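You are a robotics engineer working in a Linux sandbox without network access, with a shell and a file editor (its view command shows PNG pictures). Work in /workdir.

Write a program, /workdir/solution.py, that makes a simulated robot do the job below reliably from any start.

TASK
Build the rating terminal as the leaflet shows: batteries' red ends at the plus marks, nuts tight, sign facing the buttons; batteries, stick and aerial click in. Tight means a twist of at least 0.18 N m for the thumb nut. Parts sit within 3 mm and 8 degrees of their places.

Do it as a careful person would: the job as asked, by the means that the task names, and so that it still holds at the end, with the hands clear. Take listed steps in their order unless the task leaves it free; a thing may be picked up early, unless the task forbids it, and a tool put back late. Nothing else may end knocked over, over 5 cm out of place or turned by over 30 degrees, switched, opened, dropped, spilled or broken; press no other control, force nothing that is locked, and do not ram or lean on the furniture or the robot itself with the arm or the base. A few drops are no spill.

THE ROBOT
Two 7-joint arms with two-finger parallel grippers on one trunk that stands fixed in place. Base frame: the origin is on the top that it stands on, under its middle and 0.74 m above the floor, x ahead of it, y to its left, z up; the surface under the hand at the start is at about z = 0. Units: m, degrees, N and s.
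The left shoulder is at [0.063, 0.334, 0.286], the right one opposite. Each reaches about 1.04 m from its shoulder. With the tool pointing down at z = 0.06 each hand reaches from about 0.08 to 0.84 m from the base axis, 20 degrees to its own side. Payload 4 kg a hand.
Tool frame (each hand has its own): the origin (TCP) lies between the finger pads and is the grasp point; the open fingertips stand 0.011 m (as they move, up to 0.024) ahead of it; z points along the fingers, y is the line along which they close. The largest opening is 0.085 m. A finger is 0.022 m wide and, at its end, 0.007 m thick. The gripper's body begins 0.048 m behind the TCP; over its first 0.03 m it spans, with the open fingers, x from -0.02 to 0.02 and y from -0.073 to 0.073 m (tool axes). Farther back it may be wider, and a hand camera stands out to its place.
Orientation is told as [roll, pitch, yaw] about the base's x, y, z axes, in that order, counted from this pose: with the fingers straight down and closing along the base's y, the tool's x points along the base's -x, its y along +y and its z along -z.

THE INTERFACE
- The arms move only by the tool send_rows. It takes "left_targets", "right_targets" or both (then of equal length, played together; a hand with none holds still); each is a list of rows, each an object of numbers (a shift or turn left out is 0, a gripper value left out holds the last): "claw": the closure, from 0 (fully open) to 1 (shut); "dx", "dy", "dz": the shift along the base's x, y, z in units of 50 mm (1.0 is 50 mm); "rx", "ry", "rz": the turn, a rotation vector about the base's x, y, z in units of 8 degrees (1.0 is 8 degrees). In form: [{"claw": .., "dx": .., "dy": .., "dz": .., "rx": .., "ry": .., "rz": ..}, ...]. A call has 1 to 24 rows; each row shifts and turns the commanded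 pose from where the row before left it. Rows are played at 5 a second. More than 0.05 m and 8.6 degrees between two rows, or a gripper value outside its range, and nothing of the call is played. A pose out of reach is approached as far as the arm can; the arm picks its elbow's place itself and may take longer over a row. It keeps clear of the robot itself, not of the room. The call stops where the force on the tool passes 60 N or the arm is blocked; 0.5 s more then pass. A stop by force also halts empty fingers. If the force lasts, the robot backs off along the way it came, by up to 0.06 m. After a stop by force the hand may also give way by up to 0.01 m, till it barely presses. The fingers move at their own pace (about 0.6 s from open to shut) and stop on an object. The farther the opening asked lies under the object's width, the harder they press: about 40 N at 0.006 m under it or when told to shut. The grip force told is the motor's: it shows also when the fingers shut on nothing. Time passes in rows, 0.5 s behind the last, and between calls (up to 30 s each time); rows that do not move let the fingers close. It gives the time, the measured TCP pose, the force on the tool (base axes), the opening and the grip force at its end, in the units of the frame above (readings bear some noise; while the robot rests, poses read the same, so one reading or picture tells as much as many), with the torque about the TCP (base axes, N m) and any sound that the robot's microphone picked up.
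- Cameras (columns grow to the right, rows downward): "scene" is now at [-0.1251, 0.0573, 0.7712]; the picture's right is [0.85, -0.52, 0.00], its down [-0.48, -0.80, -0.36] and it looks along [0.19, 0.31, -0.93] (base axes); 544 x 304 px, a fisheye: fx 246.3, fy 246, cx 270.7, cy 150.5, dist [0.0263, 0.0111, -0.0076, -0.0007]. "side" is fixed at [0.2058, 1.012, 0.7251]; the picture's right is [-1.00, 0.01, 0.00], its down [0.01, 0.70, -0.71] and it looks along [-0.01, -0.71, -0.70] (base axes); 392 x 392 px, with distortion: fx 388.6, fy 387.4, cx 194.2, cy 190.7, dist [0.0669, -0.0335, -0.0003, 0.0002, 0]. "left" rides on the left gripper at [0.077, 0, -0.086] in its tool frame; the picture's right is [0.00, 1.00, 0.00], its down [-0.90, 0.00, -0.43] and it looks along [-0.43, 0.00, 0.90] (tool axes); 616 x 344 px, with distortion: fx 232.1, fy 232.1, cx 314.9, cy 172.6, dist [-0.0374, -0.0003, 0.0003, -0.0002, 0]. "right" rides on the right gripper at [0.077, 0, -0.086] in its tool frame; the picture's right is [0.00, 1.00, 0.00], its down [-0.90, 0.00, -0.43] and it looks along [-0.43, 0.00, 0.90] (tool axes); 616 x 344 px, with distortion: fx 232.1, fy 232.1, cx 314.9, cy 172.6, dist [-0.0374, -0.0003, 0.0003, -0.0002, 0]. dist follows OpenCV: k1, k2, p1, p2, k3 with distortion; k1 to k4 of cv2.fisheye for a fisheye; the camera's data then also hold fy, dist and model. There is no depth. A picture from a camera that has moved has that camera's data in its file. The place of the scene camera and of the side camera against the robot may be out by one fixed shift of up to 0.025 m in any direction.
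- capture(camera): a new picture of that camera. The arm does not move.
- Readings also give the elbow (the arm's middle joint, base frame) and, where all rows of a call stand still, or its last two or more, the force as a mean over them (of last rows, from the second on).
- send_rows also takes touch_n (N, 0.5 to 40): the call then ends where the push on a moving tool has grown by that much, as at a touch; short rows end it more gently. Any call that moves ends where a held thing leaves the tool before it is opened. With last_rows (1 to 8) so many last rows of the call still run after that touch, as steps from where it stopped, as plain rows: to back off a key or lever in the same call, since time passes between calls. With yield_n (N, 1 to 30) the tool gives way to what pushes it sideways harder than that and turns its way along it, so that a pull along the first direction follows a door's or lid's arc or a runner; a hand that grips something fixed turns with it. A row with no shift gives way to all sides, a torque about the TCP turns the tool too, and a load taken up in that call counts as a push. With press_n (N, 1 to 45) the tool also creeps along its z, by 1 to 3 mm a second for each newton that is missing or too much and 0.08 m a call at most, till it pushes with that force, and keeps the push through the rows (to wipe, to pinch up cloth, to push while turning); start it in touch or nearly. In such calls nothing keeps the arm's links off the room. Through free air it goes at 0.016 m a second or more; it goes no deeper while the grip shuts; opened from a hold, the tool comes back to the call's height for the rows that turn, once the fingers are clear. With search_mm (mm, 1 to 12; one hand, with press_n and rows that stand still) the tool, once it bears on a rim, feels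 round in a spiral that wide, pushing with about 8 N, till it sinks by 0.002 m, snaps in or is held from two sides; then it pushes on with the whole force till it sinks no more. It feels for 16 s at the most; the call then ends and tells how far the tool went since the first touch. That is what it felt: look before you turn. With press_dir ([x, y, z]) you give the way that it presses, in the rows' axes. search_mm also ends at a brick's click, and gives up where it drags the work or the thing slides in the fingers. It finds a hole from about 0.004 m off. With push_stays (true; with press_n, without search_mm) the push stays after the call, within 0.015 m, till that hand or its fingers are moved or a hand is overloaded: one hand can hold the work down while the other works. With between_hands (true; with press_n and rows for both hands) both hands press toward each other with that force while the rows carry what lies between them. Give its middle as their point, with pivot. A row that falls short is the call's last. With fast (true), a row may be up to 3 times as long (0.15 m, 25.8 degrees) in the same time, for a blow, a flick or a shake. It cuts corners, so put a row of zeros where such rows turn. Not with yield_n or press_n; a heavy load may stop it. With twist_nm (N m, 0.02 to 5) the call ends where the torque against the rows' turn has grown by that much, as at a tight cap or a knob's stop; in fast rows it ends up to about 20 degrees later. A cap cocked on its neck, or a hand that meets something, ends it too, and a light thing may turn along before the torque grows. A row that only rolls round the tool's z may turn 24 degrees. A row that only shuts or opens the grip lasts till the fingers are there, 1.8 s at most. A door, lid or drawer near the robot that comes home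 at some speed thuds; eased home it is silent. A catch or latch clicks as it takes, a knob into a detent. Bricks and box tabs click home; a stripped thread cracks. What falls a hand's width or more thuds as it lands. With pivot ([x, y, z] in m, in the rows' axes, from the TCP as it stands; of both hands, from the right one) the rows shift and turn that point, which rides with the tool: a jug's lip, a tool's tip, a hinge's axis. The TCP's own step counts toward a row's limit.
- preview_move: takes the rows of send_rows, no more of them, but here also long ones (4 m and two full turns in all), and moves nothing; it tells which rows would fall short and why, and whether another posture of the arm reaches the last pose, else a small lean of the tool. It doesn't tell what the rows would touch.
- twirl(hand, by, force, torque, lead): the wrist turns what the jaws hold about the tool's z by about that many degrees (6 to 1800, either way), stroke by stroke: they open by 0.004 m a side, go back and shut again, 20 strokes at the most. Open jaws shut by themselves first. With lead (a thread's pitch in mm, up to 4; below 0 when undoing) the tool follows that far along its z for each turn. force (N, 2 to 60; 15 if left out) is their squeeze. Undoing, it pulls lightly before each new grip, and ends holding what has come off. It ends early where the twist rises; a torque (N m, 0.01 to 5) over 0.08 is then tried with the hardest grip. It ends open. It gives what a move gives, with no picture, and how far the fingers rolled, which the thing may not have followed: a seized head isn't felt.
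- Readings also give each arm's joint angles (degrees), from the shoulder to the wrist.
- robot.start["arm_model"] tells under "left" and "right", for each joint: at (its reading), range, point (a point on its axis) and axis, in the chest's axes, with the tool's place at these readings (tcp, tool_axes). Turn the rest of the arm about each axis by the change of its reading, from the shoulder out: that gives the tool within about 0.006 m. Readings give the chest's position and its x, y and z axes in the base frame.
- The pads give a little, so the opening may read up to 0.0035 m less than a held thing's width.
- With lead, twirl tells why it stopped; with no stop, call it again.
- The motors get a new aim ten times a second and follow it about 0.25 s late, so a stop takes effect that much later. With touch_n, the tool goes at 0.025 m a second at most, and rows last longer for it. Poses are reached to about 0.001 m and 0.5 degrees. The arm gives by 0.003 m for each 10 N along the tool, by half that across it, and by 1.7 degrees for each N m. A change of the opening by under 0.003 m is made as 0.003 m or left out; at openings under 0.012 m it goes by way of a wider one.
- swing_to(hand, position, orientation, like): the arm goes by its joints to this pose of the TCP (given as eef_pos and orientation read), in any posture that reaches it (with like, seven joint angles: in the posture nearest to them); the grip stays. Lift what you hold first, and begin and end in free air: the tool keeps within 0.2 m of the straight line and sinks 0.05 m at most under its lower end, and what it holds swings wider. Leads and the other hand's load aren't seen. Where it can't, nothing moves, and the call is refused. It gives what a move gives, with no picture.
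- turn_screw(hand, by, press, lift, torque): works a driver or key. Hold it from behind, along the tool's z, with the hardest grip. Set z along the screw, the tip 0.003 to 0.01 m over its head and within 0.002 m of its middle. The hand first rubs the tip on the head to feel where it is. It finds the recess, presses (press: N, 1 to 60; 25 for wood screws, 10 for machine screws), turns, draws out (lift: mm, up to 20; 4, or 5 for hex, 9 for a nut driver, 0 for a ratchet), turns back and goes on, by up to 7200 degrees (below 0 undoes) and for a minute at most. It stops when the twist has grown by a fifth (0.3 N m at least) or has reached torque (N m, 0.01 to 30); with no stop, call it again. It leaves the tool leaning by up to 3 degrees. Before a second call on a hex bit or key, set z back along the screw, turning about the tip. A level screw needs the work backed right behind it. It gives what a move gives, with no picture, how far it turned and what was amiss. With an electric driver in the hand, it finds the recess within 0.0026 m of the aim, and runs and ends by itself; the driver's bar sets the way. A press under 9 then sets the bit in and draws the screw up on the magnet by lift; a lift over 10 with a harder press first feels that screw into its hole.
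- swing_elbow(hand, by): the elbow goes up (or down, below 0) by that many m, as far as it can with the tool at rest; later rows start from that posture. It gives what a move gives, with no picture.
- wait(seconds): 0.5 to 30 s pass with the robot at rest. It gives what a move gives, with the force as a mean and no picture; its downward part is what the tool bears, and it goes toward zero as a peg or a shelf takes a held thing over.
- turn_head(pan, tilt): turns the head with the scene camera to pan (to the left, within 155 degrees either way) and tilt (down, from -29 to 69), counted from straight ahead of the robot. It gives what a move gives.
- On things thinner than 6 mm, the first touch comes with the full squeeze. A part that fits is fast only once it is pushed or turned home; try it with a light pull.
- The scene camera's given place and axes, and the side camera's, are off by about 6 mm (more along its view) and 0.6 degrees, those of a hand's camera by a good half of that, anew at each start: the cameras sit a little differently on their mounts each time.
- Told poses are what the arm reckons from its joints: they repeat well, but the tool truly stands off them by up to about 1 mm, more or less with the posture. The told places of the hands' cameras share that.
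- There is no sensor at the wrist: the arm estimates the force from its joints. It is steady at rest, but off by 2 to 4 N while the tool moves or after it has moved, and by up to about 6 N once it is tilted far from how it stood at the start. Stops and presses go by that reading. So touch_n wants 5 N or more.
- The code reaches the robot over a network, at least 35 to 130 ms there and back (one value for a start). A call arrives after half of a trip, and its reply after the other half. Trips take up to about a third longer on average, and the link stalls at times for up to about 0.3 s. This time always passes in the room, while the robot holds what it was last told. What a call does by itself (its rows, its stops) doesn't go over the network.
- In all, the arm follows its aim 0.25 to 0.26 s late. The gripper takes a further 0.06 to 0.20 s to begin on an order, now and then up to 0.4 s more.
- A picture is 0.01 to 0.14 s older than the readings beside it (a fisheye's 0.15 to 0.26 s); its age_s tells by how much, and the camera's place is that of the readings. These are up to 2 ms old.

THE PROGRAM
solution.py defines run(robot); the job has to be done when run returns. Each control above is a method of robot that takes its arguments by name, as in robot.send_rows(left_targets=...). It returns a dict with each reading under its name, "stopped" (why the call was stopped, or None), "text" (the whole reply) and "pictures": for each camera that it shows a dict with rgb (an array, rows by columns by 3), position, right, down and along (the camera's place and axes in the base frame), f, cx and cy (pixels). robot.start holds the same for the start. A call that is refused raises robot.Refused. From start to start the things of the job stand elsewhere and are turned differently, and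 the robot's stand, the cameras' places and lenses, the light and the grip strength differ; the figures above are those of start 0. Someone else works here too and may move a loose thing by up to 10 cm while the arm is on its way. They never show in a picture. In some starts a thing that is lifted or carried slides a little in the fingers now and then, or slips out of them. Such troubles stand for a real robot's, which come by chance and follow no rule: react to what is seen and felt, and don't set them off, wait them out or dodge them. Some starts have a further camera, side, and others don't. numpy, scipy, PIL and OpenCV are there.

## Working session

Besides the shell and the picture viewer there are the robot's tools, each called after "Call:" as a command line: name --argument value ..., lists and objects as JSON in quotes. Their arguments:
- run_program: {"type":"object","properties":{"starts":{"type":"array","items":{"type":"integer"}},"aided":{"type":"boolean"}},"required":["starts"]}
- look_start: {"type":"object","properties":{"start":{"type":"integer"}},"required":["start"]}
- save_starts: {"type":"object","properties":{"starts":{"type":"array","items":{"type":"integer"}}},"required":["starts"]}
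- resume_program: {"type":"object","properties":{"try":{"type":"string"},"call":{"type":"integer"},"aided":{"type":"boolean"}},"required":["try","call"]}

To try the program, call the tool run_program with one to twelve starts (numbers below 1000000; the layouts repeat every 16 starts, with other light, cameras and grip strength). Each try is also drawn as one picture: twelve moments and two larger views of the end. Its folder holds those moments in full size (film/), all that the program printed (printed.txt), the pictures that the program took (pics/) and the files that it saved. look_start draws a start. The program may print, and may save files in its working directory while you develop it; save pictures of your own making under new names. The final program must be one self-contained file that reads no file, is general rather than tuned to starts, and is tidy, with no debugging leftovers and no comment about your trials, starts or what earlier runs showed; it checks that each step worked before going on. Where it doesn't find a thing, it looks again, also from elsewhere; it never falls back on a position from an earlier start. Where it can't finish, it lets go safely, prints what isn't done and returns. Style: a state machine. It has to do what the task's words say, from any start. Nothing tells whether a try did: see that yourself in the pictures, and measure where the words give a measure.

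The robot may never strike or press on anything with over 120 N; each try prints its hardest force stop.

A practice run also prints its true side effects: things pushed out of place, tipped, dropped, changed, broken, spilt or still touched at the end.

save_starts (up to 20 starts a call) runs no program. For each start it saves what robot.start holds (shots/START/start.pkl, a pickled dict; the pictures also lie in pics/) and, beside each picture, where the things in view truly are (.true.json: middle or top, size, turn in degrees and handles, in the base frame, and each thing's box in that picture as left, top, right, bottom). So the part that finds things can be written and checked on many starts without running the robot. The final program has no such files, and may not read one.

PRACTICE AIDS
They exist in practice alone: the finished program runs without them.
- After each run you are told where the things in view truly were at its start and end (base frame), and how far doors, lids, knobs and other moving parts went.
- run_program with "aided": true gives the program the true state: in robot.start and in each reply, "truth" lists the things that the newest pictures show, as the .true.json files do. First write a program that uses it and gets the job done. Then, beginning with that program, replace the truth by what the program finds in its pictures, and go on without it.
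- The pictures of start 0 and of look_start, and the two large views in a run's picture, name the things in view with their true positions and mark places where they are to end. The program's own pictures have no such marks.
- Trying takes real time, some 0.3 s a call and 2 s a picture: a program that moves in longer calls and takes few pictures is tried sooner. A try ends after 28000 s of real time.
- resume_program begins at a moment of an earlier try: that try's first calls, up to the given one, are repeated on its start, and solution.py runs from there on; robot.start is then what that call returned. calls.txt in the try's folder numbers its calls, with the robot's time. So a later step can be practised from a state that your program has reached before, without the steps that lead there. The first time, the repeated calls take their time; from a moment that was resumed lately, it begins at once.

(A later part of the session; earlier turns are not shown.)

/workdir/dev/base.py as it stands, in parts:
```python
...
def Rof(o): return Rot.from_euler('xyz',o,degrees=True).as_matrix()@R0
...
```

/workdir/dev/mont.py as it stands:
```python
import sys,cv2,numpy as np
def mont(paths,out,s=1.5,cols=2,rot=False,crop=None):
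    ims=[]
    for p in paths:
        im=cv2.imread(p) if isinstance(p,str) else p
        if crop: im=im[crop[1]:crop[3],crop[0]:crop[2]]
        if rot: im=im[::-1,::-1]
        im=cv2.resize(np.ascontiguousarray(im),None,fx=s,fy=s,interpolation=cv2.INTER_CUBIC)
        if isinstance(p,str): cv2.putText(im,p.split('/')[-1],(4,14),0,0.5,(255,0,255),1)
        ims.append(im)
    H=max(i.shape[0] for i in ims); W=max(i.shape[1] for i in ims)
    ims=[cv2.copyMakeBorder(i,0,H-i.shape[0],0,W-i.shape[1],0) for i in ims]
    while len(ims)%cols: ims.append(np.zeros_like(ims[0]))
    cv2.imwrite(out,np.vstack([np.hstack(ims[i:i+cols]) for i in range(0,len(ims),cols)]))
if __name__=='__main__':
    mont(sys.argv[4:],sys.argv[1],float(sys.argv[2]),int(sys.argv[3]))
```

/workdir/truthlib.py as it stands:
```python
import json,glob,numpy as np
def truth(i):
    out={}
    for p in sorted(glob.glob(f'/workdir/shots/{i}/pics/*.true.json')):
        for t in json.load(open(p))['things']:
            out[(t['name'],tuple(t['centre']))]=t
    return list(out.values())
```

Call:
run_program --starts '[0]' --aided true

```text
start 0: the program ran to its end; ended at 108 s after 111 calls; force stops 0; side effects: none; picture: runs/004_start0/film.png
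truly, at the start (base frame, m): terminal case middle [0.303, 0.271, 0.022], turned -71.0 degrees; switch board middle [0.373, 0.579, 0.02], turned -92.0 degrees; face plate middle [0.183, 0.601, 0.024], turned -153.0 degrees; one-star button middle [0.114, -0.076, 0.015], turned -27.0 degrees; two-star button middle [0.145, 0.188, 0.015], turned 175.0 degrees; three-star button middle [0.215, -0.125, 0.02], turned -90.0 degrees; four-star button middle [0.087, 0.032, 0.015], turned 72.0 degrees; five-star button middle [0.215, -0.025, 0.02], turned -90.0 degrees; counter sign middle [0.38, -0.025, 0.05], turned -90.0 degrees; battery middle [0.138, 0.246, 0.007], turned -24.0 degrees; battery middle [0.397, 0.06, 0.019], turned 98.0 degrees; battery middle [0.194, -0.188, 0.007], turned -90.0 degrees; thumb nut middle [0.281, 0.02, 0.019], turned -9.0 degrees; thumb nut middle [0.296, -0.053, 0.019], turned -127.0 degrees; memory stick middle [0.37, 0.065, 0.025], turned -90.0 degrees; aerial middle [0.37, -0.115, 0.052], turned -90.0 degrees
truly, at the end (base frame, m): terminal case middle [0.303, 0.271, 0.022], turned -71.0 degrees; switch board middle [0.373, 0.579, 0.02], turned -92.0 degrees; face plate middle [0.183, 0.601, 0.024], turned -153.0 degrees; one-star button middle [0.114, -0.076, 0.015], turned -27.0 degrees; two-star button middle [0.145, 0.188, 0.015], turned 175.0 degrees; three-star button middle [0.215, -0.125, 0.02], turned -90.0 degrees; four-star button middle [0.087, 0.032, 0.015], turned 72.0 degrees; five-star button middle [0.215, -0.025, 0.02], turned -90.0 degrees; counter sign middle [0.38, -0.025, 0.05], turned -90.0 degrees; battery middle [0.138, 0.246, 0.007], turned -24.0 degrees; battery middle [0.397, 0.06, 0.019], turned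 98.0 degrees; battery middle [0.194, -0.188, 0.007], turned -90.0 degrees; thumb nut middle [0.281, 0.02, 0.019], turned -9.0 degrees; thumb nut middle [0.296, -0.053, 0.019], turned -127.0 degrees; memory stick middle [0.37, 0.065, 0.025], turned -90.0 degrees; aerial middle [0.37, -0.115, 0.052], turned -90.0 degrees
21.4, -68.1, 117.6, -175.2] F [-0.9, -1.8, -1.0] w 0.0852 t 85.8 pics [] 1.0
move left [0.28 0.6  0.13] [  0.   0. 180.] -> [0.2777, 0.5993, 0.1289] [-0.1, -0.1, 130.4] [-7.3, 87.6, 124.7, 121.6, -67.9, 117.5, -175.3] F [-1.0, -0.9, -0.4] w 0.0852 t 86.8 pics [] 0.42
move left [0.28 0.6  0.13] [   0.    0. -135.] -> [0.2769, 0.6001, 0.1292] [-0.1, -0.1, 130.4] [-7.4, 87.5, 124.7, 121.6, -67.9, 117.4, -175.1] F [-0.8, -1.7, 0.2] w 0.0852 t 87.8 pics [] 0.44
move left [0.28 0.6  0.13] [  0.   0. -90.] -> [0.2764, 0.5991, 0.1294] [-0.1, -0.1, 130.9] [-7.3, 87.5, 124.8, 121.8, -67.7, 117.4, -175.5] F [-0.2, -1.2, -0.8] w 0.0852 t 88.8 pics [] 0.46
move left [0.2  0.6  0.07] [  0.   0. 180.] -> [0.2734, 0.599, 0.1284] [-0.2, 0.2, 131.8] [-7.8, 87.3, 124.6, 122.3, -67.6, 117.3, -175.4] F [-0.3, -0.6, 0.9] w 0.0852 t 89.8 pics [] 0.41
move left [0.2  0.6  0.07] [  0.   0. 117.] -> [0.1998, 0.6, 0.0696] [-0.1, 0.0, 116.9] [-12.4, 80.8, 108.5, 133.1, -70.6, 96.9, -148.7] F [-1.9, -0.6, 0.9] w 0.0852 t 91.2 pics [] 0.6
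move left [0.18 0.57 0.07] [ -0. -20. 117.] -> [0.1853, 0.577, 0.0696] [-0.1, -15.6, 116.8] [-3.0, 95.2, 126.7, 145.2, -70.8, 101.7, -146.9] F [-1.0, -0.3, 1.3] w 0.0852 t 92.8 pics [] 0.66
move left [0.2  0.6  0.07] [ 0.  0. 27.] -> [0.2, 0.5999, 0.0697] [0.2, 0.3, 27.3] [-11.7, 79.6, 107.4, 132.9, -70.3, 95.0, -60.2] F [-1.7, 0.0, -0.3] w 0.0852 t 96.0 pics [] 1.28
move left [0.37 0.58 0.06] [0. 0. 0.] -> [0.3707, 0.5793, 0.0601] [0.0, 0.0, 0.0] [8.2, 81.2, 101.0, 116.4, -77.2, 95.7, -70.3] F [-3.3, 0.0, 1.0] w 0.0852 t 97.7 pics [] 0.69
move left [0.37 0.5  0.06] [  0. -20.   0.] -> [0.3686, 0.4999, 0.0604] [0.6, -20.2, -0.2] [12.0, 75.2, 100.0, 141.8, -88.8, 97.2, -49.8] F [-2.6, -0.4, 0.5] w 0.0852 t 99.1 pics [] 0.65
move left [0.37 0.66 0.06] [  0. -20.   0.] -> [0.3705, 0.6606, 0.0597] [-0.7, -20.0, 0.0] [-11.1, 73.9, 90.2, 118.2, -90.8, 95.8, -51.3] F [-2.1, -0.7, 0.0] w 0.0852 t 100.8 pics [] 0.69
move left [0.37 0.6  0.06] [ 0.  0. 90.] -> [0.3713, 0.6004, 0.0601] [0.3, 0.1, 90.3] [5.4, 80.1, 99.2, 113.4, -77.0, 94.3, -160.9] F [-0.3, -0.9, 0.5] w 0.0852 t 104.0 pics [] 1.27
move left [0.37 0.58 0.06] [  0.   0. 180.] -> [0.3704, 0.5967, 0.0592] [0.3, 0.0, 106.7] [3.9, 89.9, 109.2, 114.0, -81.6, 107.4, -175.2] F [-1.2, -0.5, 1.1] w 0.0852 t 105.6 pics [] 0.68
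move left [0.36 0.55 0.3 ] [ 0.  0. 90.] -> [0.3599, 0.55, 0.3006] [-0.3, 0.1, 90.1] [14.2, 57.1, 120.1, 98.7, -50.7, 109.7, -169.5] F [-1.9, -1.0, -1.2] w 0.0852 t 107.8 pics [] 0.93
```

```bash
cd /workdir; cut -c1-520 runs/004_start0/printed.txt | sed -e 's/w 0.0852//; s/pics \[\]//' | head -75
```

```text
move left [0.36 0.55 0.3 ] [0. 0. 0.] -> [0.3608, 0.5494, 0.2997] [0.0, -0.2, 0.0] [11.0, 13.6, 59.4, 98.6, -12.2, 74.6, -129.1] F [-1.3, -1.3, 0.2]  t 2.2  1.0
move right [0.3  0.05 0.2 ] [0. 0. 0.] -> [0.2988, 0.0494, 0.1996] [-0.1, 0.1, 0.0] [52.2, 25.4, -7.9, 95.0, 3.8, 60.1, 118.8] F [0.0, -3.2, -0.8]  t 3.8  0.74
--zero rows
([0.2993, 0.0492, 0.2001], [0.0, 0.1, 0.0], [0.2, -3.1, -0.8], 4.6)
([0.2993, 0.0492, 0.2], [0.0, 0.1, 0.0], [0.0, -3.1, -0.9], 5.5)
([0.2993, 0.0492, 0.2], [0.0, 0.1, 0.0], [0.1, -3.1, -0.8], 6.3)
--wait
([0.2993, 0.0492, 0.2], [0.0, 0.1, 0.0], [-0.1, -3.2, -0.8], 7.9)
--0.3mm steps
([0.3009, 0.0498, 0.1999], [0.0, 0.2, 0.0], [0.2, -2.7, -1.1], 9.0)
([0.3007, 0.0498, 0.1999], [0.0, 0.1, 0.0], [0.2, -2.8, -1.0], 9.9)
([0.3007, 0.0498, 0.1999], [0.0, 0.1, 0.0], [0.2, -2.8, -1.3], 10.8)
([0.3007, 0.0498, 0.1999], [0.0, 0.1, 0.0], [0.2, -2.6, -1.3], 11.6)
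([0.3017, 0.049, 0.2001], [0.0, 0.1, 0.0], [0.1, -2.5, -1.0], 12.5)
([0.3016, 0.0491, 0.2], [0.0, 0.1, 0.0], [0.0, -2.9, -1.0], 13.3)
([0.3016, 0.0491, 0.2001], [0.0, 0.1, 0.0], [-0.1, -2.4, -0.9], 14.2)
([0.3003, 0.0499, 0.1998], [0.0, 0.1, 0.0], [0.1, -2.8, -0.8], 15.0)
([0.3004, 0.0498, 0.1998], [0.0, 0.1, 0.0], [0.3, -2.8, -0.8], 15.9)
([0.3004, 0.0498, 0.1998], [0.0, 0.1, 0.0], [0.5, -2.6, -0.8], 16.7)
([0.3004, 0.0498, 0.1998], [0.0, 0.1, 0.0], [0.5, -2.7, -0.9], 17.6)
([0.2997, 0.0504, 0.1997], [0.0, 0.1, 0.0], [0.4, -2.7, -0.8], 18.4)
--0.2deg steps
([0.2999, 0.0503, 0.1997], [0.0, 0.1, 0.0], [0.4, -3.0, -0.9], 19.2)
([0.2999, 0.0503, 0.1997], [0.0, 0.1, 0.5], [0.3, -2.8, -0.5], 20.1)
([0.2998, 0.0503, 0.1996], [0.0, 0.1, 0.5], [0.3, -2.8, -0.3], 20.9)
([0.2999, 0.0503, 0.1996], [0.0, 0.1, 0.5], [0.3, -2.9, -0.2], 21.8)
([0.2998, 0.0502, 0.1996], [0.0, 0.1, 1.0], [-0.1, -2.5, -0.3], 22.6)
([0.2998, 0.0503, 0.1996], [0.0, 0.2, 1.0], [-0.2, -2.1, -0.3], 23.5)
([0.2998, 0.0503, 0.1996], [0.0, 0.1, 1.0], [-0.1, -2.3, -0.3], 24.3)
([0.2999, 0.0503, 0.1996], [0.3, 0.6, 1.0], [0.3, -2.4, -0.2], 25.2)
([0.2999, 0.0502, 0.1995], [0.2, 0.6, 1.0], [0.2, -2.6, -0.3], 26.0)
([0.3, 0.0505, 0.1997], [-0.1, 0.8, 1.0], [0.1, -2.4, -0.7], 26.9)
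--there and back
([0.2996, 0.0495, 0.1247], [-0.2, 0.8, 1.0], [1.9, -2.1, -1.3], 28.1)
([0.2993, 0.0493, 0.2002], [-0.1, 0.8, 1.0], [0.0, -0.1, -2.3], 29.3)
([0.3001, 0.0494, 0.1242], [-0.2, 0.9, 1.0], [-0.9, -0.5, 0.9], 30.6)
([0.2998, 0.0495, 0.1999], [-0.1, 0.8, 1.0], [0.4, -1.1, -1.5], 31.8)
([0.3001, 0.0498, 0.1244], [-0.2, 0.8, 1.0], [0.1, -0.9, -2.1], 33.1)
([0.2994, 0.0491, 0.2004], [-0.1, 0.8, 1.0], [2.7, -2.0, -1.6], 34.3)
--previews
[{'dx': 1.0}] => {'stopped': None, 'text': 'every row is in reach', 'every row is in reach': '', 'pictures': {}} 0.11
[{'dy': 10.0}, {'dy': -10.0}] => {'stopped': None, 'text': 'right hand would fall short: row 1, 2 (row 1: joint 4 at its end (1 is at the shoulder); short by 0.222 m and 0.0 degrees; another posture of the arm reaches the last pose)', 'right hand would fall short': 'row 1, 2 (row 1: joint 4 at its end (1 is at the shoulder); short by 0.222 m and 0.0 degrees; another posture of the arm reaches the last pose)', 'pictures': {}} 0.26
[{'rz': 12.0}] => {'stopped': None, 'text': 'every row is in reach', 'every row is in reach': '', 'pictures': {}} 0.11
[{'rz': -12.0}, {'rz': -12.0}, {'rz': -12.0}, {'rz': -12.0}] => {'stopped': None, 'text': 'right hand would fall short: row 4 (row 4: joint 6, 7 at its end (1 is at the shoulder); short by 0.002 m and 20.0 degrees; another posture of the arm reaches the last pose)', 'right hand would fall short': 'row 4 (row 4: joint 6, 7 at its end (1 is at the shoulder); short by 0.002 m and 20.0 degrees; another posture of the arm reaches the last pose)', 'pictures': {}} 0.47
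[{'rz': -30.0}] => {'stopped': None, 'text': 'every row is in reach', 'every row is in reach': '', 'pictures': {}} 0.12
[{'dx': -4.3, 'dy': -0.4}, {'dz': -3.4}] => {'stopped': None, 'text': "right hand would fall short: row 2 (row 2: the arm would meet the robot's body; short by 0.049 m and 0.0 degrees; no clear posture reaches the last pose from here; it does with the tool turned by [-15.0, 0.0, 0.0] degrees about the base axes)", 'right hand would fall short': "row 2 (row 2: the arm would meet the robot's body; short by 0.049 m and 0.0 degrees; no clear posture reaches the last pose from here; it does with the tool turned by [-15.
[{'dx': -4.3, 'dy': -0.4, 'rz': -12}, {'rz': -10.5}, {'dz': -3.4}] => {'stopped': None, 'text': 'every row is in reach', 'every row is in reach': '', 'pictures': {}} 0.12
[{'dx': -3, 'dy': -4.4}, {'dz': -5}] => {'stopped': None, 'text': "left hand would fall short: row 2 (row 2: the arm would meet the robot's body; short by 0.163 m and 0.0 degrees; no clear posture reaches the last pose from here; it does with the tool turned by [0.0, 15.0, 0.0] degrees about the base axes)", 'left hand would fall short': "row 2 (row 2: the arm would meet the robot's body; short by 0.163 m and 0.0 degrees; no clear posture reaches the last pose from here; it does with the tool turned by [0.0, 15.0, 
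--calib
move right [0.3  0.25 0.13] [ 0.  0. 19.] -> [0.3006, 0.2503, 0.13] [0.3, 0.0, 18.9] [62.7, 52.6, -10.8, 57.4, 8.9, 70.5, 126.6] F [-0.1, -0.3, -0.8]  t 37.8  1.11
move right [0.3  0.25 0.13] [  0.   0. -26.] -> [0.2996, 0.2495, 0.1296] [0.0, 0.1, -25.8] [67.2, 51.9, -0.3, 57.8, 0.2, 70.2, 86.8] F [0.8, -0.9, 0.3]  t 40.6  1.11
move right [0.3  0.25 0.13] [  0.   0. -71.] -> [0.3005, 0.2502, 0.1294] [-0.2, 0.0, -71.1] [71.6, 52.2, 10.3, 57.5, -8.8, 71.1, 46.5] F [1.3, -1.0, -1.5]  t 42.5  0.89
move right [0.3  0.25 0.13] [   0.    0. -116.] -> [0.2995, 0.2504, 0.1298] [-0.2, 0.0, -115.9] [75.4, 52.5, 19.1, 58.1, -16.1, 71.6, 5.8] F [0.0, 0.5, -1.0]  t 44.5  1.08
move right [0.3  0.25 0.13] [   0.    0. -161.] -> [0.3001, 0.2501, 0.1302] [0.2, 0.0, -161.4] [79.9, 53.9, 29.9, 58.2, -24.7, 73.6, -35.1] F [1.4, -0.6, -1.0]  t 46.5  0.82
move right [0.3  0.25 0.13] [  0.   0. 154.] -> [0.3, 0.2498, 0.1304] [0.1, 0.0, 154.3] [83.5, 55.5, 39.7, 58.6, -32.9, 75.8, -74.9] F [0.2, -1.6, -0.1]  t 48.5  0.81
move right [0.3  0.25 0.13] [  0.   0. 109.] -> [0.2996, 0.2502, 0.1295] [0.0, 0.1, 109.1] [86.2, 57.4, 47.3, 58.8, -39.2, 77.9, -117.2] F [1.1, 1.3, -0.9]  t 50.5  0.8
move right [0.3  0.25 0.13] [ 0.  0. 79.] -> [0.3005, 0.2501, 0.1305] [-0.1, 0.1, 78.8] [88.0, 59.0, 53.4, 58.8, -44.2, 80.2, -145.1] F [1.1, 0.5, 0.2]  t 52.2  0.87
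move right [0.3  0.22 0.09] [   0.  -20. -161.] -> [0.3008, 0.2189, 0.0895] [-0.1, -20.2, -160.7] [67.1, 64.1, 23.4, 44.6, -32.1, 91.7, -29.7] F [1.4, -0.2, -1.4]  t 56.2  1.83
move right [0.3  0.22 0.09] [  20.    0. -161.] -> [0.3003, 0.221, 0.0909] [20.1, 0.1, -161.0] [82.6, 66.5, 34.3, 41.9, -16.8, 91.3, -42.3] F [3.0, -1.6, -0.6]  t 58.1  0.83
move right [0.3  0.22 0.09] [   0.   20. -161.] -> [0.2995, 0.2192, 0.0899] [0.0, 20.1, -161.3] [103.4, 53.9, 52.8, 87.5, -36.3, 44.1, -27.1] F [1.2, -0.6, 0.0]  t 59.8  0.76
move right [0.33 0.19 0.07] [   0.    0. -161.] -> [0.33, 0.1906, 0.0695] [-0.3, 0.0, -160.9] [83.1, 55.6, 42.4, 74.6, -38.5, 64.0, -17.6] F [0.5, -1.9, -1.2]  t 61.5  0.69
move right [0.27 0.3  0.07] [   0.    0. -161.] -> [0.2693, 0.2992, 0.0705] [0.3, -0.1, -160.9] [86.0, 65.2, 42.7, 49.6, -39.1, 76.6, -34.8] F [0.3, -1.6, -1.5]  t 63.0  0.65
move right [0.3  0.25 0.07] [  0.   0. -71.] -> [0.3009, 0.2502, 0.0704] [0.1, 0.0, -70.9] [78.3, 57.0, 25.0, 61.9, -22.8, 65.4, 55.0] F [0.0, 0.2, -0.6]  t 66.2  1.38
move right [0.3  0.25 0.07] [ 0.  0. 19.] -> [0.2998, 0.2511, 0.0706] [-0.2, 0.0, 18.9] [70.2, 55.9, 6.1, 61.0, -5.5, 63.5, 134.6] F [1.1, -0.6, -1.2]  t 69.4  1.38
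move right [0.34 0.19 0.07] [  0. -20.  19.] -> [0.3402, 0.1889, 0.0701] [-0.1, -20.0, 19.1] [79.9, 45.3, 17.2, 91.1, 5.9, 31.9, 125.4] F [2.1, -1.5, -1.8]  t 70.8  0.59
move right [0.3  0.34 0.07] [  0. -20.  19.] -> [0.2998, 0.3409, 0.0699] [-0.1, -20.3, 18.9] [84.1, 60.8, 16.3, 54.9, 3.7, 54.5, 119.7] F [0.1, 0.2, 0.3]  t 72.5  0.77
move right [0.3  0.   0.25] [0. 0. 0.] -> [0.3001, 0.0003, 0.2502] [0.5, 0.1, -0.3] [65.9, 16.6, 16.2, 98.1, -5.5, 65.7, 131.6] F [-0.6, -1.0, -1.1]  t 75.9  1.47
move right [ 0.3  -0.1   0.25] [0. 0. 0.] -> [0.3004, -0.1002, 0.2493] [-0.3, 0.1, 0.0] [58.8, 7.3, 17.3, 110.3, -2.3, 63.0, 139.4] F [0.8, -1.5, 1.3]  t 77.1  0.79
move left [0.28 0.6  0.13] [0. 0. 0.] -> [0.2791, 0.6, 0.13] [-0.1, -0.2, 0.1] [-13.3, 26.0, 51.0, 121.1, -28.7, 45.6, -97.8] F [-2.2, -1.1, -0.7]  t 78.8  0.77
move left [0.28 0.6  0.13] [ 0.  0. 45.] -> [0.2801, 0.6008, 0.1298] [0.1, 0.2, 44.8] [-5.6, 31.3, 63.8, 120.9, -36.9, 50.6, -133.6] F [-1.7, -0.6, 1.2]  t 81.5  1.19
move left [0.28 0.6  0.13] [ 0.  0. 90.] -> [0.2805, 0.6001, 0.1312] [-0.1, 0.2, 90.3] [0.7, 40.7, 79.2, 121.1, -47.6, 60.4, -166.5] F [-2.5, -0.7, 0.0]  t 83.5  0.84
move left [0.28 0.6  0.13] [  0.   0. 135.] -> [0.2796, 0.5998, 0.129] [-0.1, -0.2, 129.9] [-7.0, 87.7, 124.8, 121.4, -68.1, 117.6, -175.2] F [-0.9, -1.8, -1.0]  t 85.8  1.0
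move left [0.28 0.6  0.13] [  0.   0. 180.] -> [0.2777, 0.5993, 0.1289] [-0.1, -0.1, 130.4] [-7.3, 87.6, 124.7, 121.6, -67.9, 117.5, -175.3] F [-1.0, -0.9, -0.4]  t 86.8  0.42
move left [0.28 0.6  0.13] [   0.    0. -135.] -> [0.2769, 0.6001, 0.1292] [-0.1, -0.1, 130.4] [-7.4, 87.5, 124.7, 121.6, -67.9, 117.4, -175.1] F [-0.8, -1.7, 0.2]  t 87.8  0.44
move left [0.28 0.6  0.13] [  0.   0. -90.] -> [0.2764, 0.5991, 0.1294] [-0.1, -0.1, 130.9] [-7.3, 87.5, 124.8, 121.8, -67.7, 117.4, -175.5] F [-0.2, -1.2, -0.8]  t 88.8  0.46
```

```bash
cd /workdir
python3 - <<'E'
import sys; sys.path.insert(0,'dev')
from mont import mont
import cv2,pickle
L=pickle.load(open('runs/004_start0/log.pkl','rb'))
print([(i,l['cam'],l['tag']) for i,l in enumerate(L)])
im=lambda i:L[i]['pic']['rgb'][:,:,::-1].copy()
mont([im(i) for i in (8,11,12,13,15,16)],'v/a.png',1.6,2)
mont([im(i) for i in (25,27,28,29,30,31)],'v/b.png',1.6,2)
E
```

```text
[(0, 'right', 'spin'), (1, 'right', 'spin'), (2, 'right', 'spin'), (3, 'right', 'spin'), (4, 'right', 'spin'), (5, 'right', 'spin'), (6, 'right', 'spin'), (7, 'right', 'spin'), (8, 'right', 'case'), (9, 'right', 'case'), (10, 'right', 'case'), (11, 'right', 'case'), (12, 'right', 'case'), (13, 'right', 'case'), (14, 'right', 'case'), (15, 'right', 'case'), (16, 'right', 'case'), (17, 'left', 'spin'), (18, 'left', 'spin'), (19, 'left', 'spin'), (20, 'left', 'spin'), (21, 'left', 'spin'), (22, 'left', 'spin'), (23, 'left', 'spin'), (24, 'left', 'plate'), (25, 'left', 'plate'), (26, 'left', 'plate'), (27, 'left', 'plate'), (28, 'left', 'plate'), (29, 'left', 'plate'), (30, 'left', 'plate'), (31, 'left', 'plate'), (32, 'left', 'plate')]
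```

View /workdir/v/a.png

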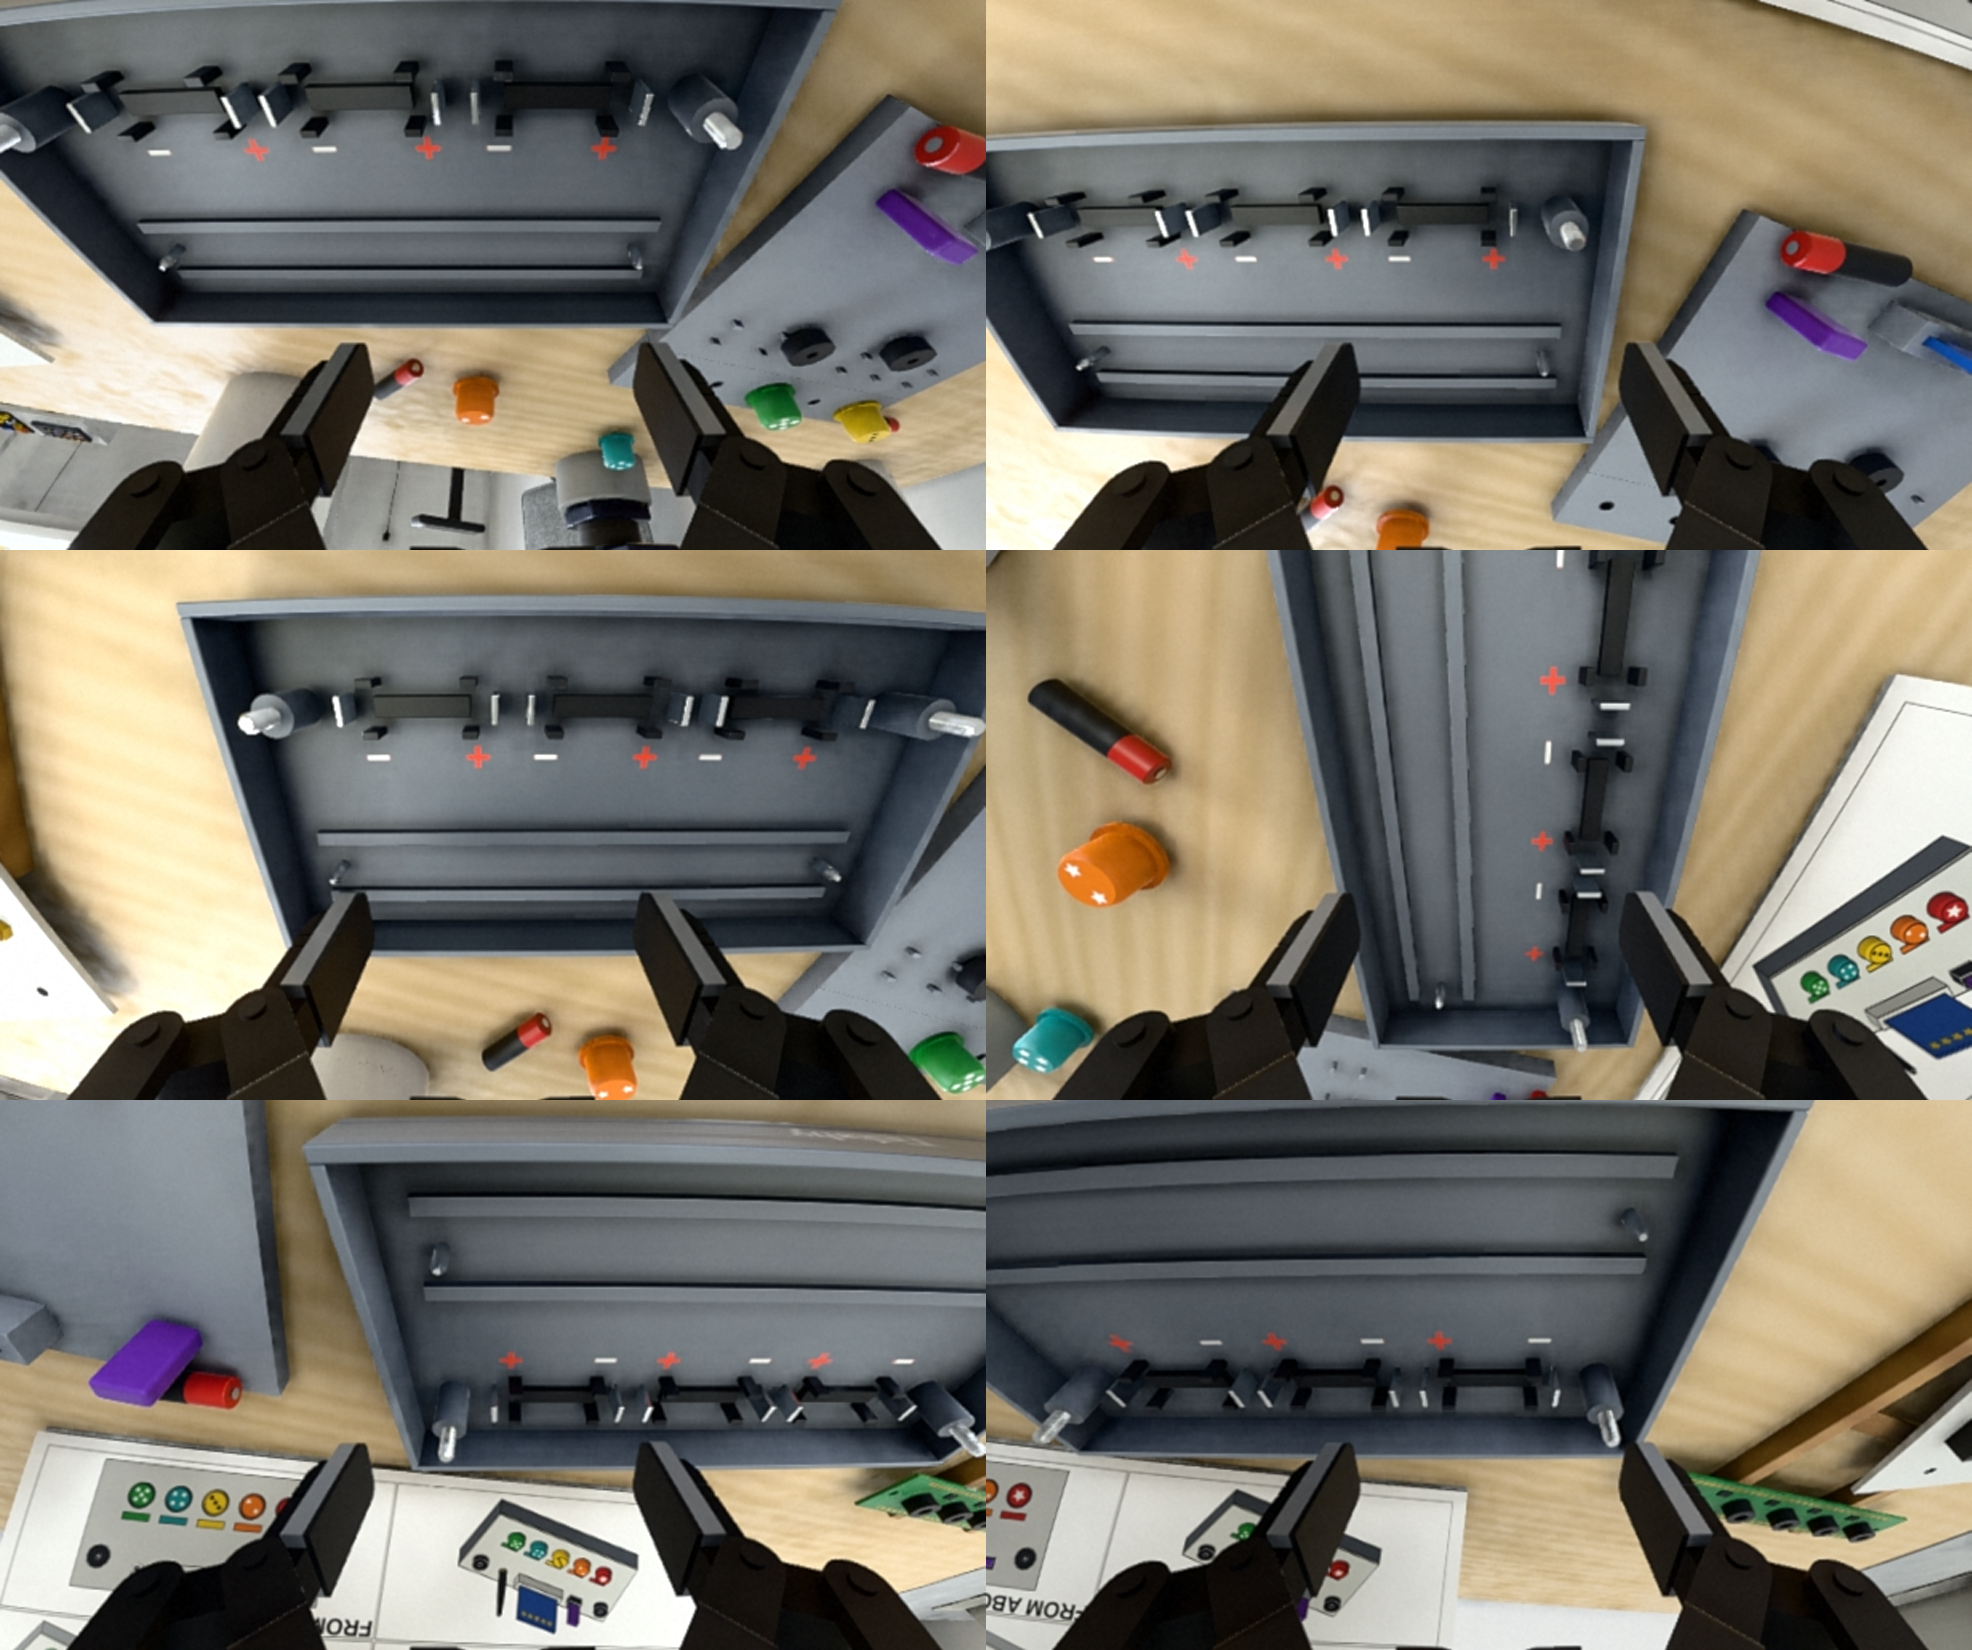

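View /workdir/v/b.png

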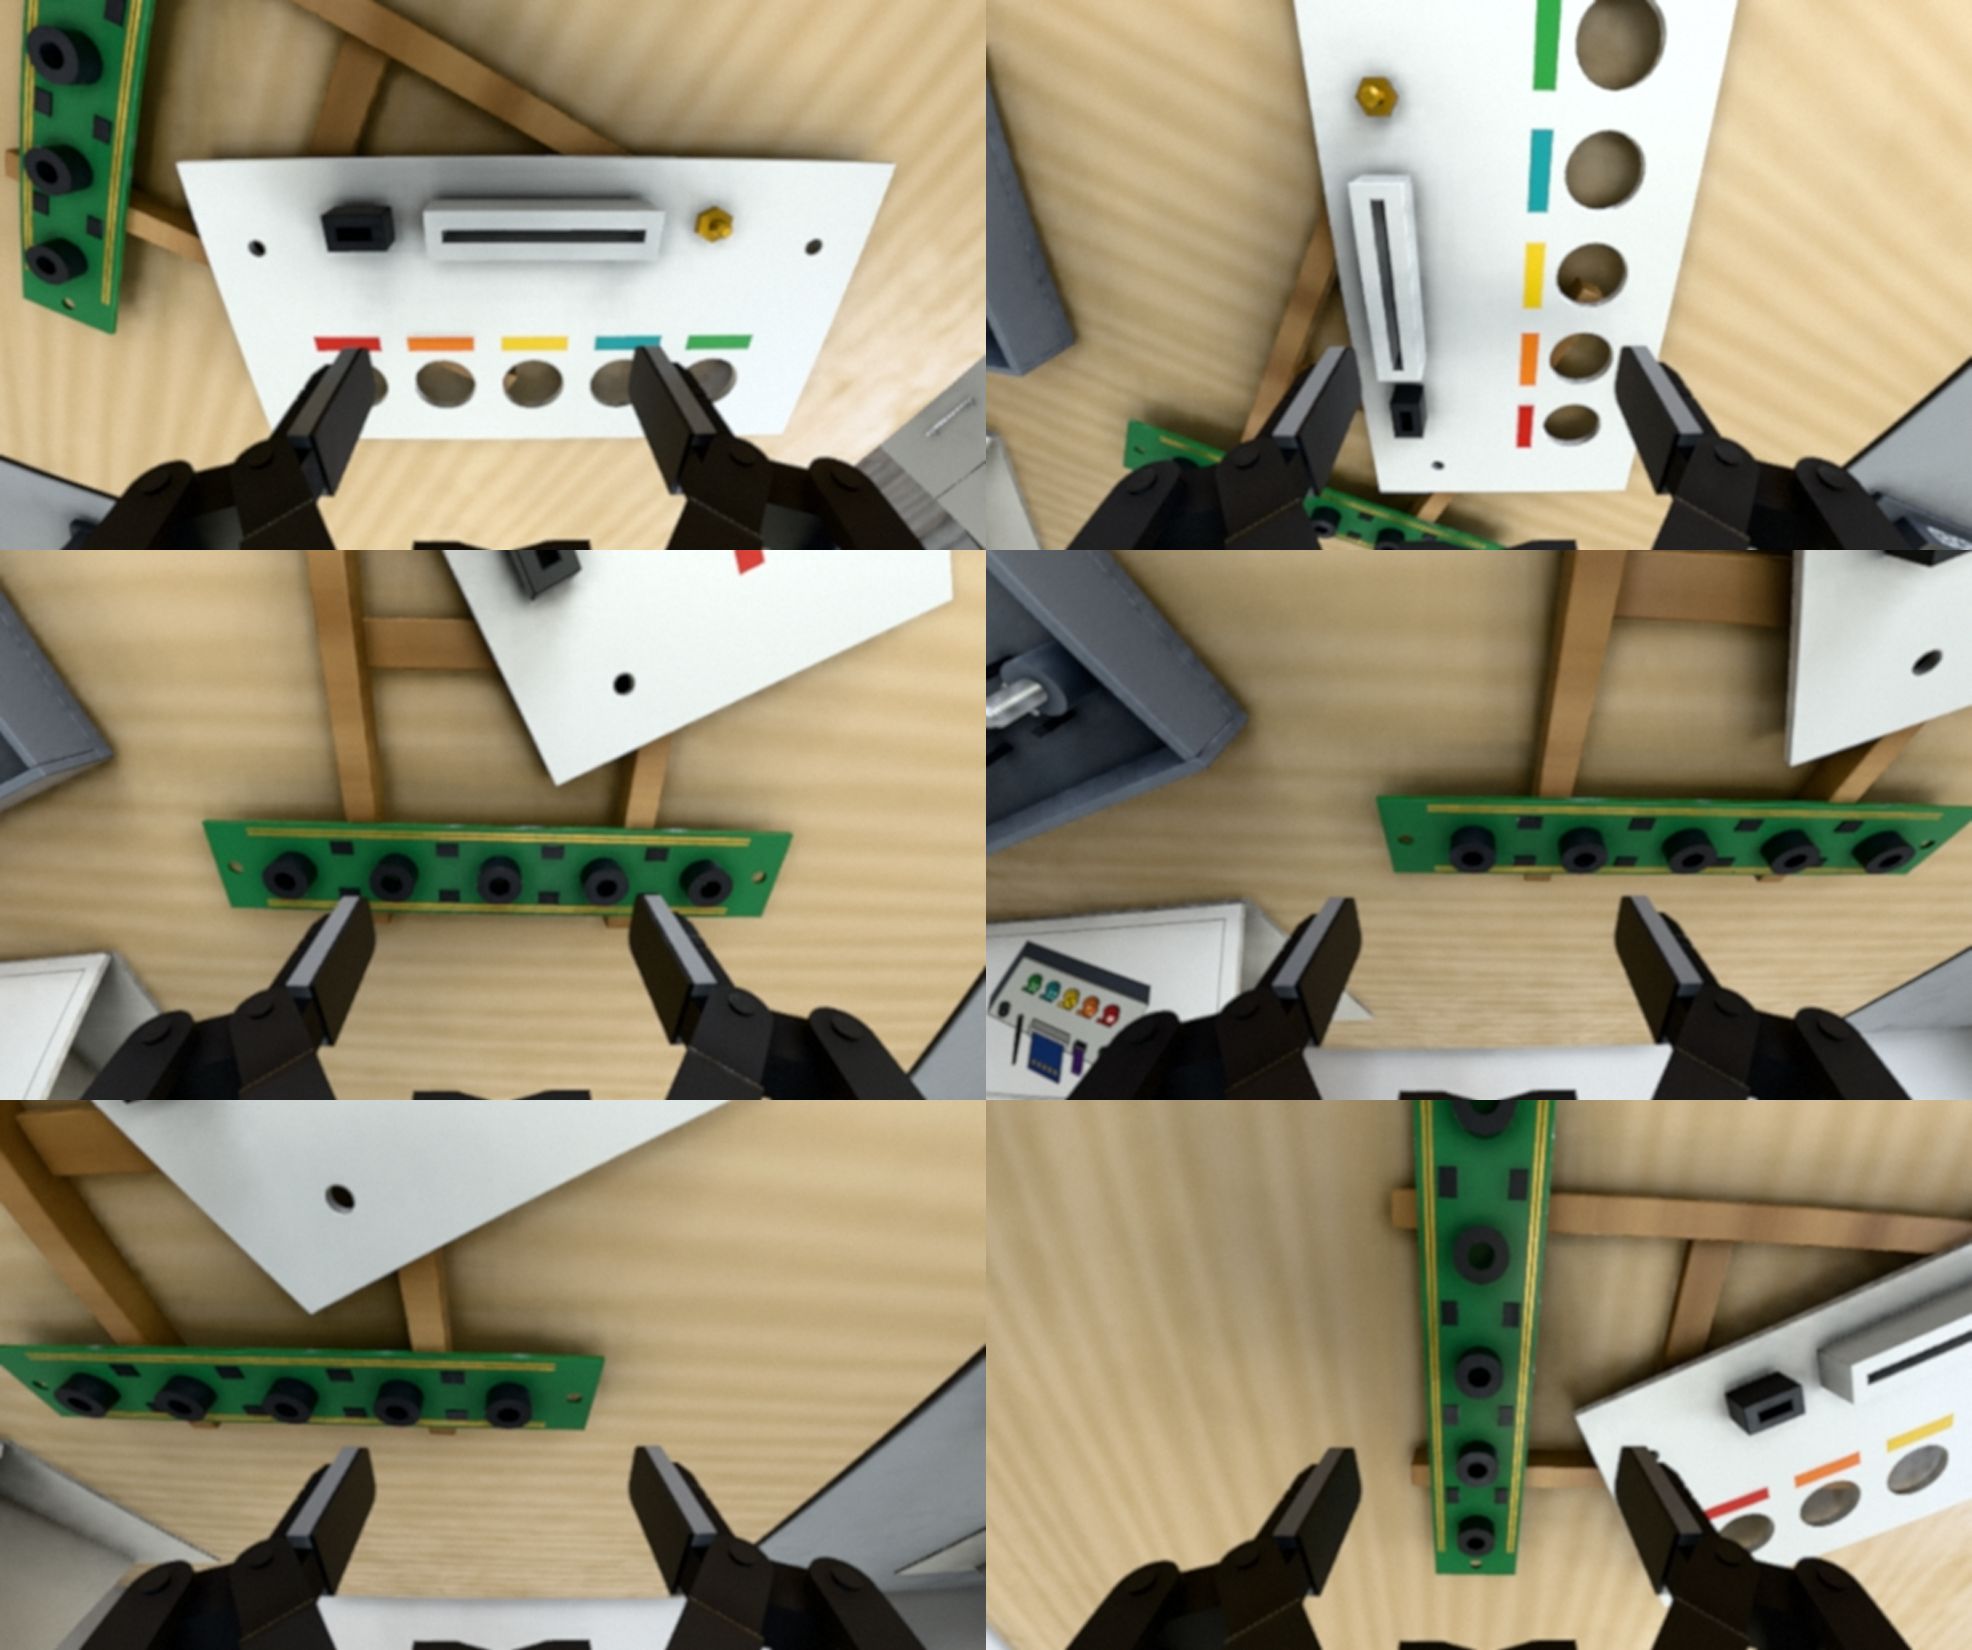

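```bash
cd /workdir; python3 - <<'E'
import sys; sys.path.insert(0,'dev')
from base import *
np.set_printoptions(precision=4,suppress=True,linewidth=150)
def mount(pic,rd,h):
    p=np.array(rd[h+'_eef_pos']);R=Rof(rd[h+'_orientation'])
    Rc=np.stack([pic['right'],pic['down'],pic['along']],1)
    return R.T@(pic['position']-p), Rot.from_matrix(R.T@Rc).as_euler('ZXZ',degrees=True)
for i in range(0,16,2):
    d=pickle.load(open(f'shots/{i}/start.pkl','rb'))
    print(i,*[ (mount(d['pictures'][h],d,h),d['pictures'][h]['f'],d['pictures'][h]['cx'],d['pictures'][h]['cy']) for h in('left',)],d['pictures']['left']['dist'][:2],mount(d['pictures']['right'],d,'right'),d['pictures']['right']['f'])
L=pickle.load(open('runs/004_start0/log.pkl','rb'))
print(L[0]['read'].keys())
import json
print(L[0]['pic'].keys())
E
sed -n 1,3p runs/004_start0/pics/$(ls runs/004_start0/pics | grep json | sed -n 8p)
```

```text
0 ((array([ 0.077 , -0.0008, -0.0849]), array([-89.9813,  25.4811, 179.9807])), 232.1, 314.9, 172.6) [-0.0374 -0.0003] (array([ 0.0769, -0.0005, -0.0856]), array([ -90.0537,   25.4018, -179.9492])) 232.1
2 ((array([ 0.0768, -0.0005, -0.0851]), array([-89.8052,  25.4249, 179.7743])), 232.1, 314.9, 172.6) [-0.0374 -0.0003] (array([ 0.0772, -0.0003, -0.0855]), array([-89.9782,  25.4375, 179.9683])) 232.1
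4 ((array([ 0.0767,  0.0006, -0.0857]), array([-89.9216,  25.458 , 179.8011])), 232.1, 314.9, 172.6) [-0.0374 -0.0003] (array([ 0.0769,  0.0003, -0.0856]), array([-89.6516,  25.5251, 179.5942])) 232.1
6 ((array([ 0.0761, -0.0004, -0.0852]), array([ -90.0782,   25.5323, -179.946 ])), 232.1, 314.9, 172.6) [-0.0374 -0.0003] (array([ 0.0752, -0.0002, -0.0824]), array([ -90.1252,   25.5452, -179.8783])) 232.1
8 ((array([ 0.0763, -0.0007, -0.0854]), array([ -90.127 ,   25.5195, -179.8891])), 232.1, 314.9, 172.6) [-0.0374 -0.0003] (array([ 0.0769, -0.0004, -0.0857]), array([ -90.1374,   25.5888, -179.8862])) 232.1
10 ((array([ 0.0767, -0.001 , -0.0851]), array([-89.9606,  25.4375, 179.9744])), 232.1, 314.9, 172.6) [-0.0374 -0.0003] (array([ 0.0772, -0.0005, -0.0856]), array([-89.8616,  25.4248, 179.8701])) 232.1
12 ((array([ 0.0767, -0.0003, -0.0853]), array([-90.0041,  25.5863, 179.9761])), 232.1, 314.9, 172.6) [-0.0374 -0.0003] (array([ 0.0768, -0.0002, -0.0856]), array([-90.0152,  25.5631, 179.9974])) 232.1
14 ((array([ 0.0764,  0.0004, -0.0852]), array([ -90.1713,   25.5095, -179.9042])), 232.1, 314.9, 172.6) [-0.0374 -0.0003] (array([ 0.0765, -0.0002, -0.0857]), array([ -90.1747,   25.4632, -179.9065])) 232.1
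dict_keys(['stopped', 'text', 'taken', 'truth'])
dict_keys(['position', 'right', 'down', 'along', 'f', 'cx', 'cy', 'fy', 'dist', 'model', 'age_s', 'rgb'])
{"position": [0.3333, 0.3189, 0.2155], "right": [0.8999, -0.4359, -0.0039], "down": [-0.392, -0.813, 0.4306], "along": [-0.1909, -0.3861, -0.9025], "f": 232.1, "cx": 314.9, "cy": 172.6, "fy": 232.1, "dist": [-0.0374, -0.0003, 0.0003, -0.0002, 0], "model": "radial", "age_s": 0.047}
```

```bash
cd /workdir; python3 - <<'E'
import sys,re,ast; sys.path.insert(0,'dev')
from base import *
np.set_printoptions(precision=4,suppress=True,linewidth=150)
L=pickle.load(open('runs/004_start0/log.pkl','rb'))
lines=[l for l in open('runs/004_start0/printed.txt') if l.startswith('move')][2:]
lines=lines[:17]+lines[19:]
for l,e in zip(lines,L):
    m=re.findall(r'\[[^\]]*\]',l.split('->')[1])
    p=np.array(ast.literal_eval(m[0]));R=Rof(ast.literal_eval(m[1])); pic=e['pic']
    Rc=np.stack([pic['right'],pic['down'],pic['along']],1)
    M=Rot.from_euler('ZXZ',[-90,25.5,180],degrees=True).as_matrix()
    print(e['cam'],(R.T@(pic['position']-p)*1000).round(1), Rot.from_matrix(R.T@Rc@M.T).as_rotvec(degrees=True).round(2),pic['age_s'])
E
```

```text
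right [ 77.2  -0.4 -85.7] [ 0.01  0.1  -0.01] 0.028
right [ 76.7  -0.4 -85.4] [ 0.02  0.04 -0.04] 0.035
right [ 76.5  -0.5 -85.8] [ 0.1   0.01 -0.08] 0.021
right [ 76.4   0.2 -85.7] [ 0.02 -0.01 -0.05] 0.047
right [ 76.5   0.4 -85.8] [ 0.03 -0.01 -0.05] 0.03
right [ 76.7   0.4 -85.4] [-0.03 -0.06 -0.09] 0.036
right [ 77.2   0.  -85.8] [-0.01 -0.02 -0.01] 0.032
right [ 77.3   0.1 -85.4] [-0.03  0.02 -0.1 ] 0.036
right [ 76.6   0.2 -86. ] [0.1  0.02 0.09] 0.024
right [ 77.    0.3 -85.2] [ 0.05 -0.07 -0.  ] 0.021
right [ 76.1  -0.1 -86. ] [-0.03 -0.08 -0.  ] 0.028
right [ 76.5   0.3 -86. ] [ 0.04 -0.04  0.02] 0.049
right [ 76.6   0.5 -85.7] [ 0.06 -0.07  0.03] 0.016
right [ 76.7  -0.2 -85.8] [0.01 0.01 0.07] 0.018
right [ 77.1  -0.7 -85.4] [-0.03  0.06  0.08] 0.03
right [ 77.2  -0.1 -85.9] [0.   0.03 0.  ] 0.044
right [ 77.2  -0.3 -85.7] [-0.09  0.07  0.04] 0.021
left [ 76.4  -0.9 -85.2] [-0.12  0.12  0.05] 0.031
left [ 77.4  -0.8 -85.4] [-0.05  0.03 -0.  ] 0.038
left [ 78.    0.1 -84.5] [-0.15 -0.02  0.09] 0.044
left [ 77.4   0.7 -85.5] [-0.05  0.04  0.05] 0.039
left [ 77.4   0.5 -85.5] [-0.04 -0.01  0.02] 0.025
left [ 77.6   0.4 -85.4] [-0.06  0.    0.02] 0.041
left [ 77.6   0.4 -85. ] [-0.05  0.    0.04] 0.038
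left [ 77.5   0.2 -85.1] [-0.07 -0.04  0.08] 0.024
left [ 77.7   0.  -85.2] [-0.14 -0.07  0.  ] 0.039
left [ 77.7   0.4 -85.5] [-0.03  0.03  0.03] 0.033
left [ 77.2  -0.6 -85. ] [0.04 0.05 0.14] 0.045
left [ 77.2  -0.5 -85.4] [-0.04  0.16  0.09] 0.039
left [ 76.7  -0.5 -85.1] [ 0.14  0.18 -0.02] 0.027
left [ 77.   -0.7 -85.3] [-0.03 -0.03 -0.  ] 0.027
left [ 77.2   0.8 -85.1] [-0.03 -0.01  0.13] 0.026
left [ 77.6   0.1 -85.3] [-0.    0.    0.07] 0.03
```

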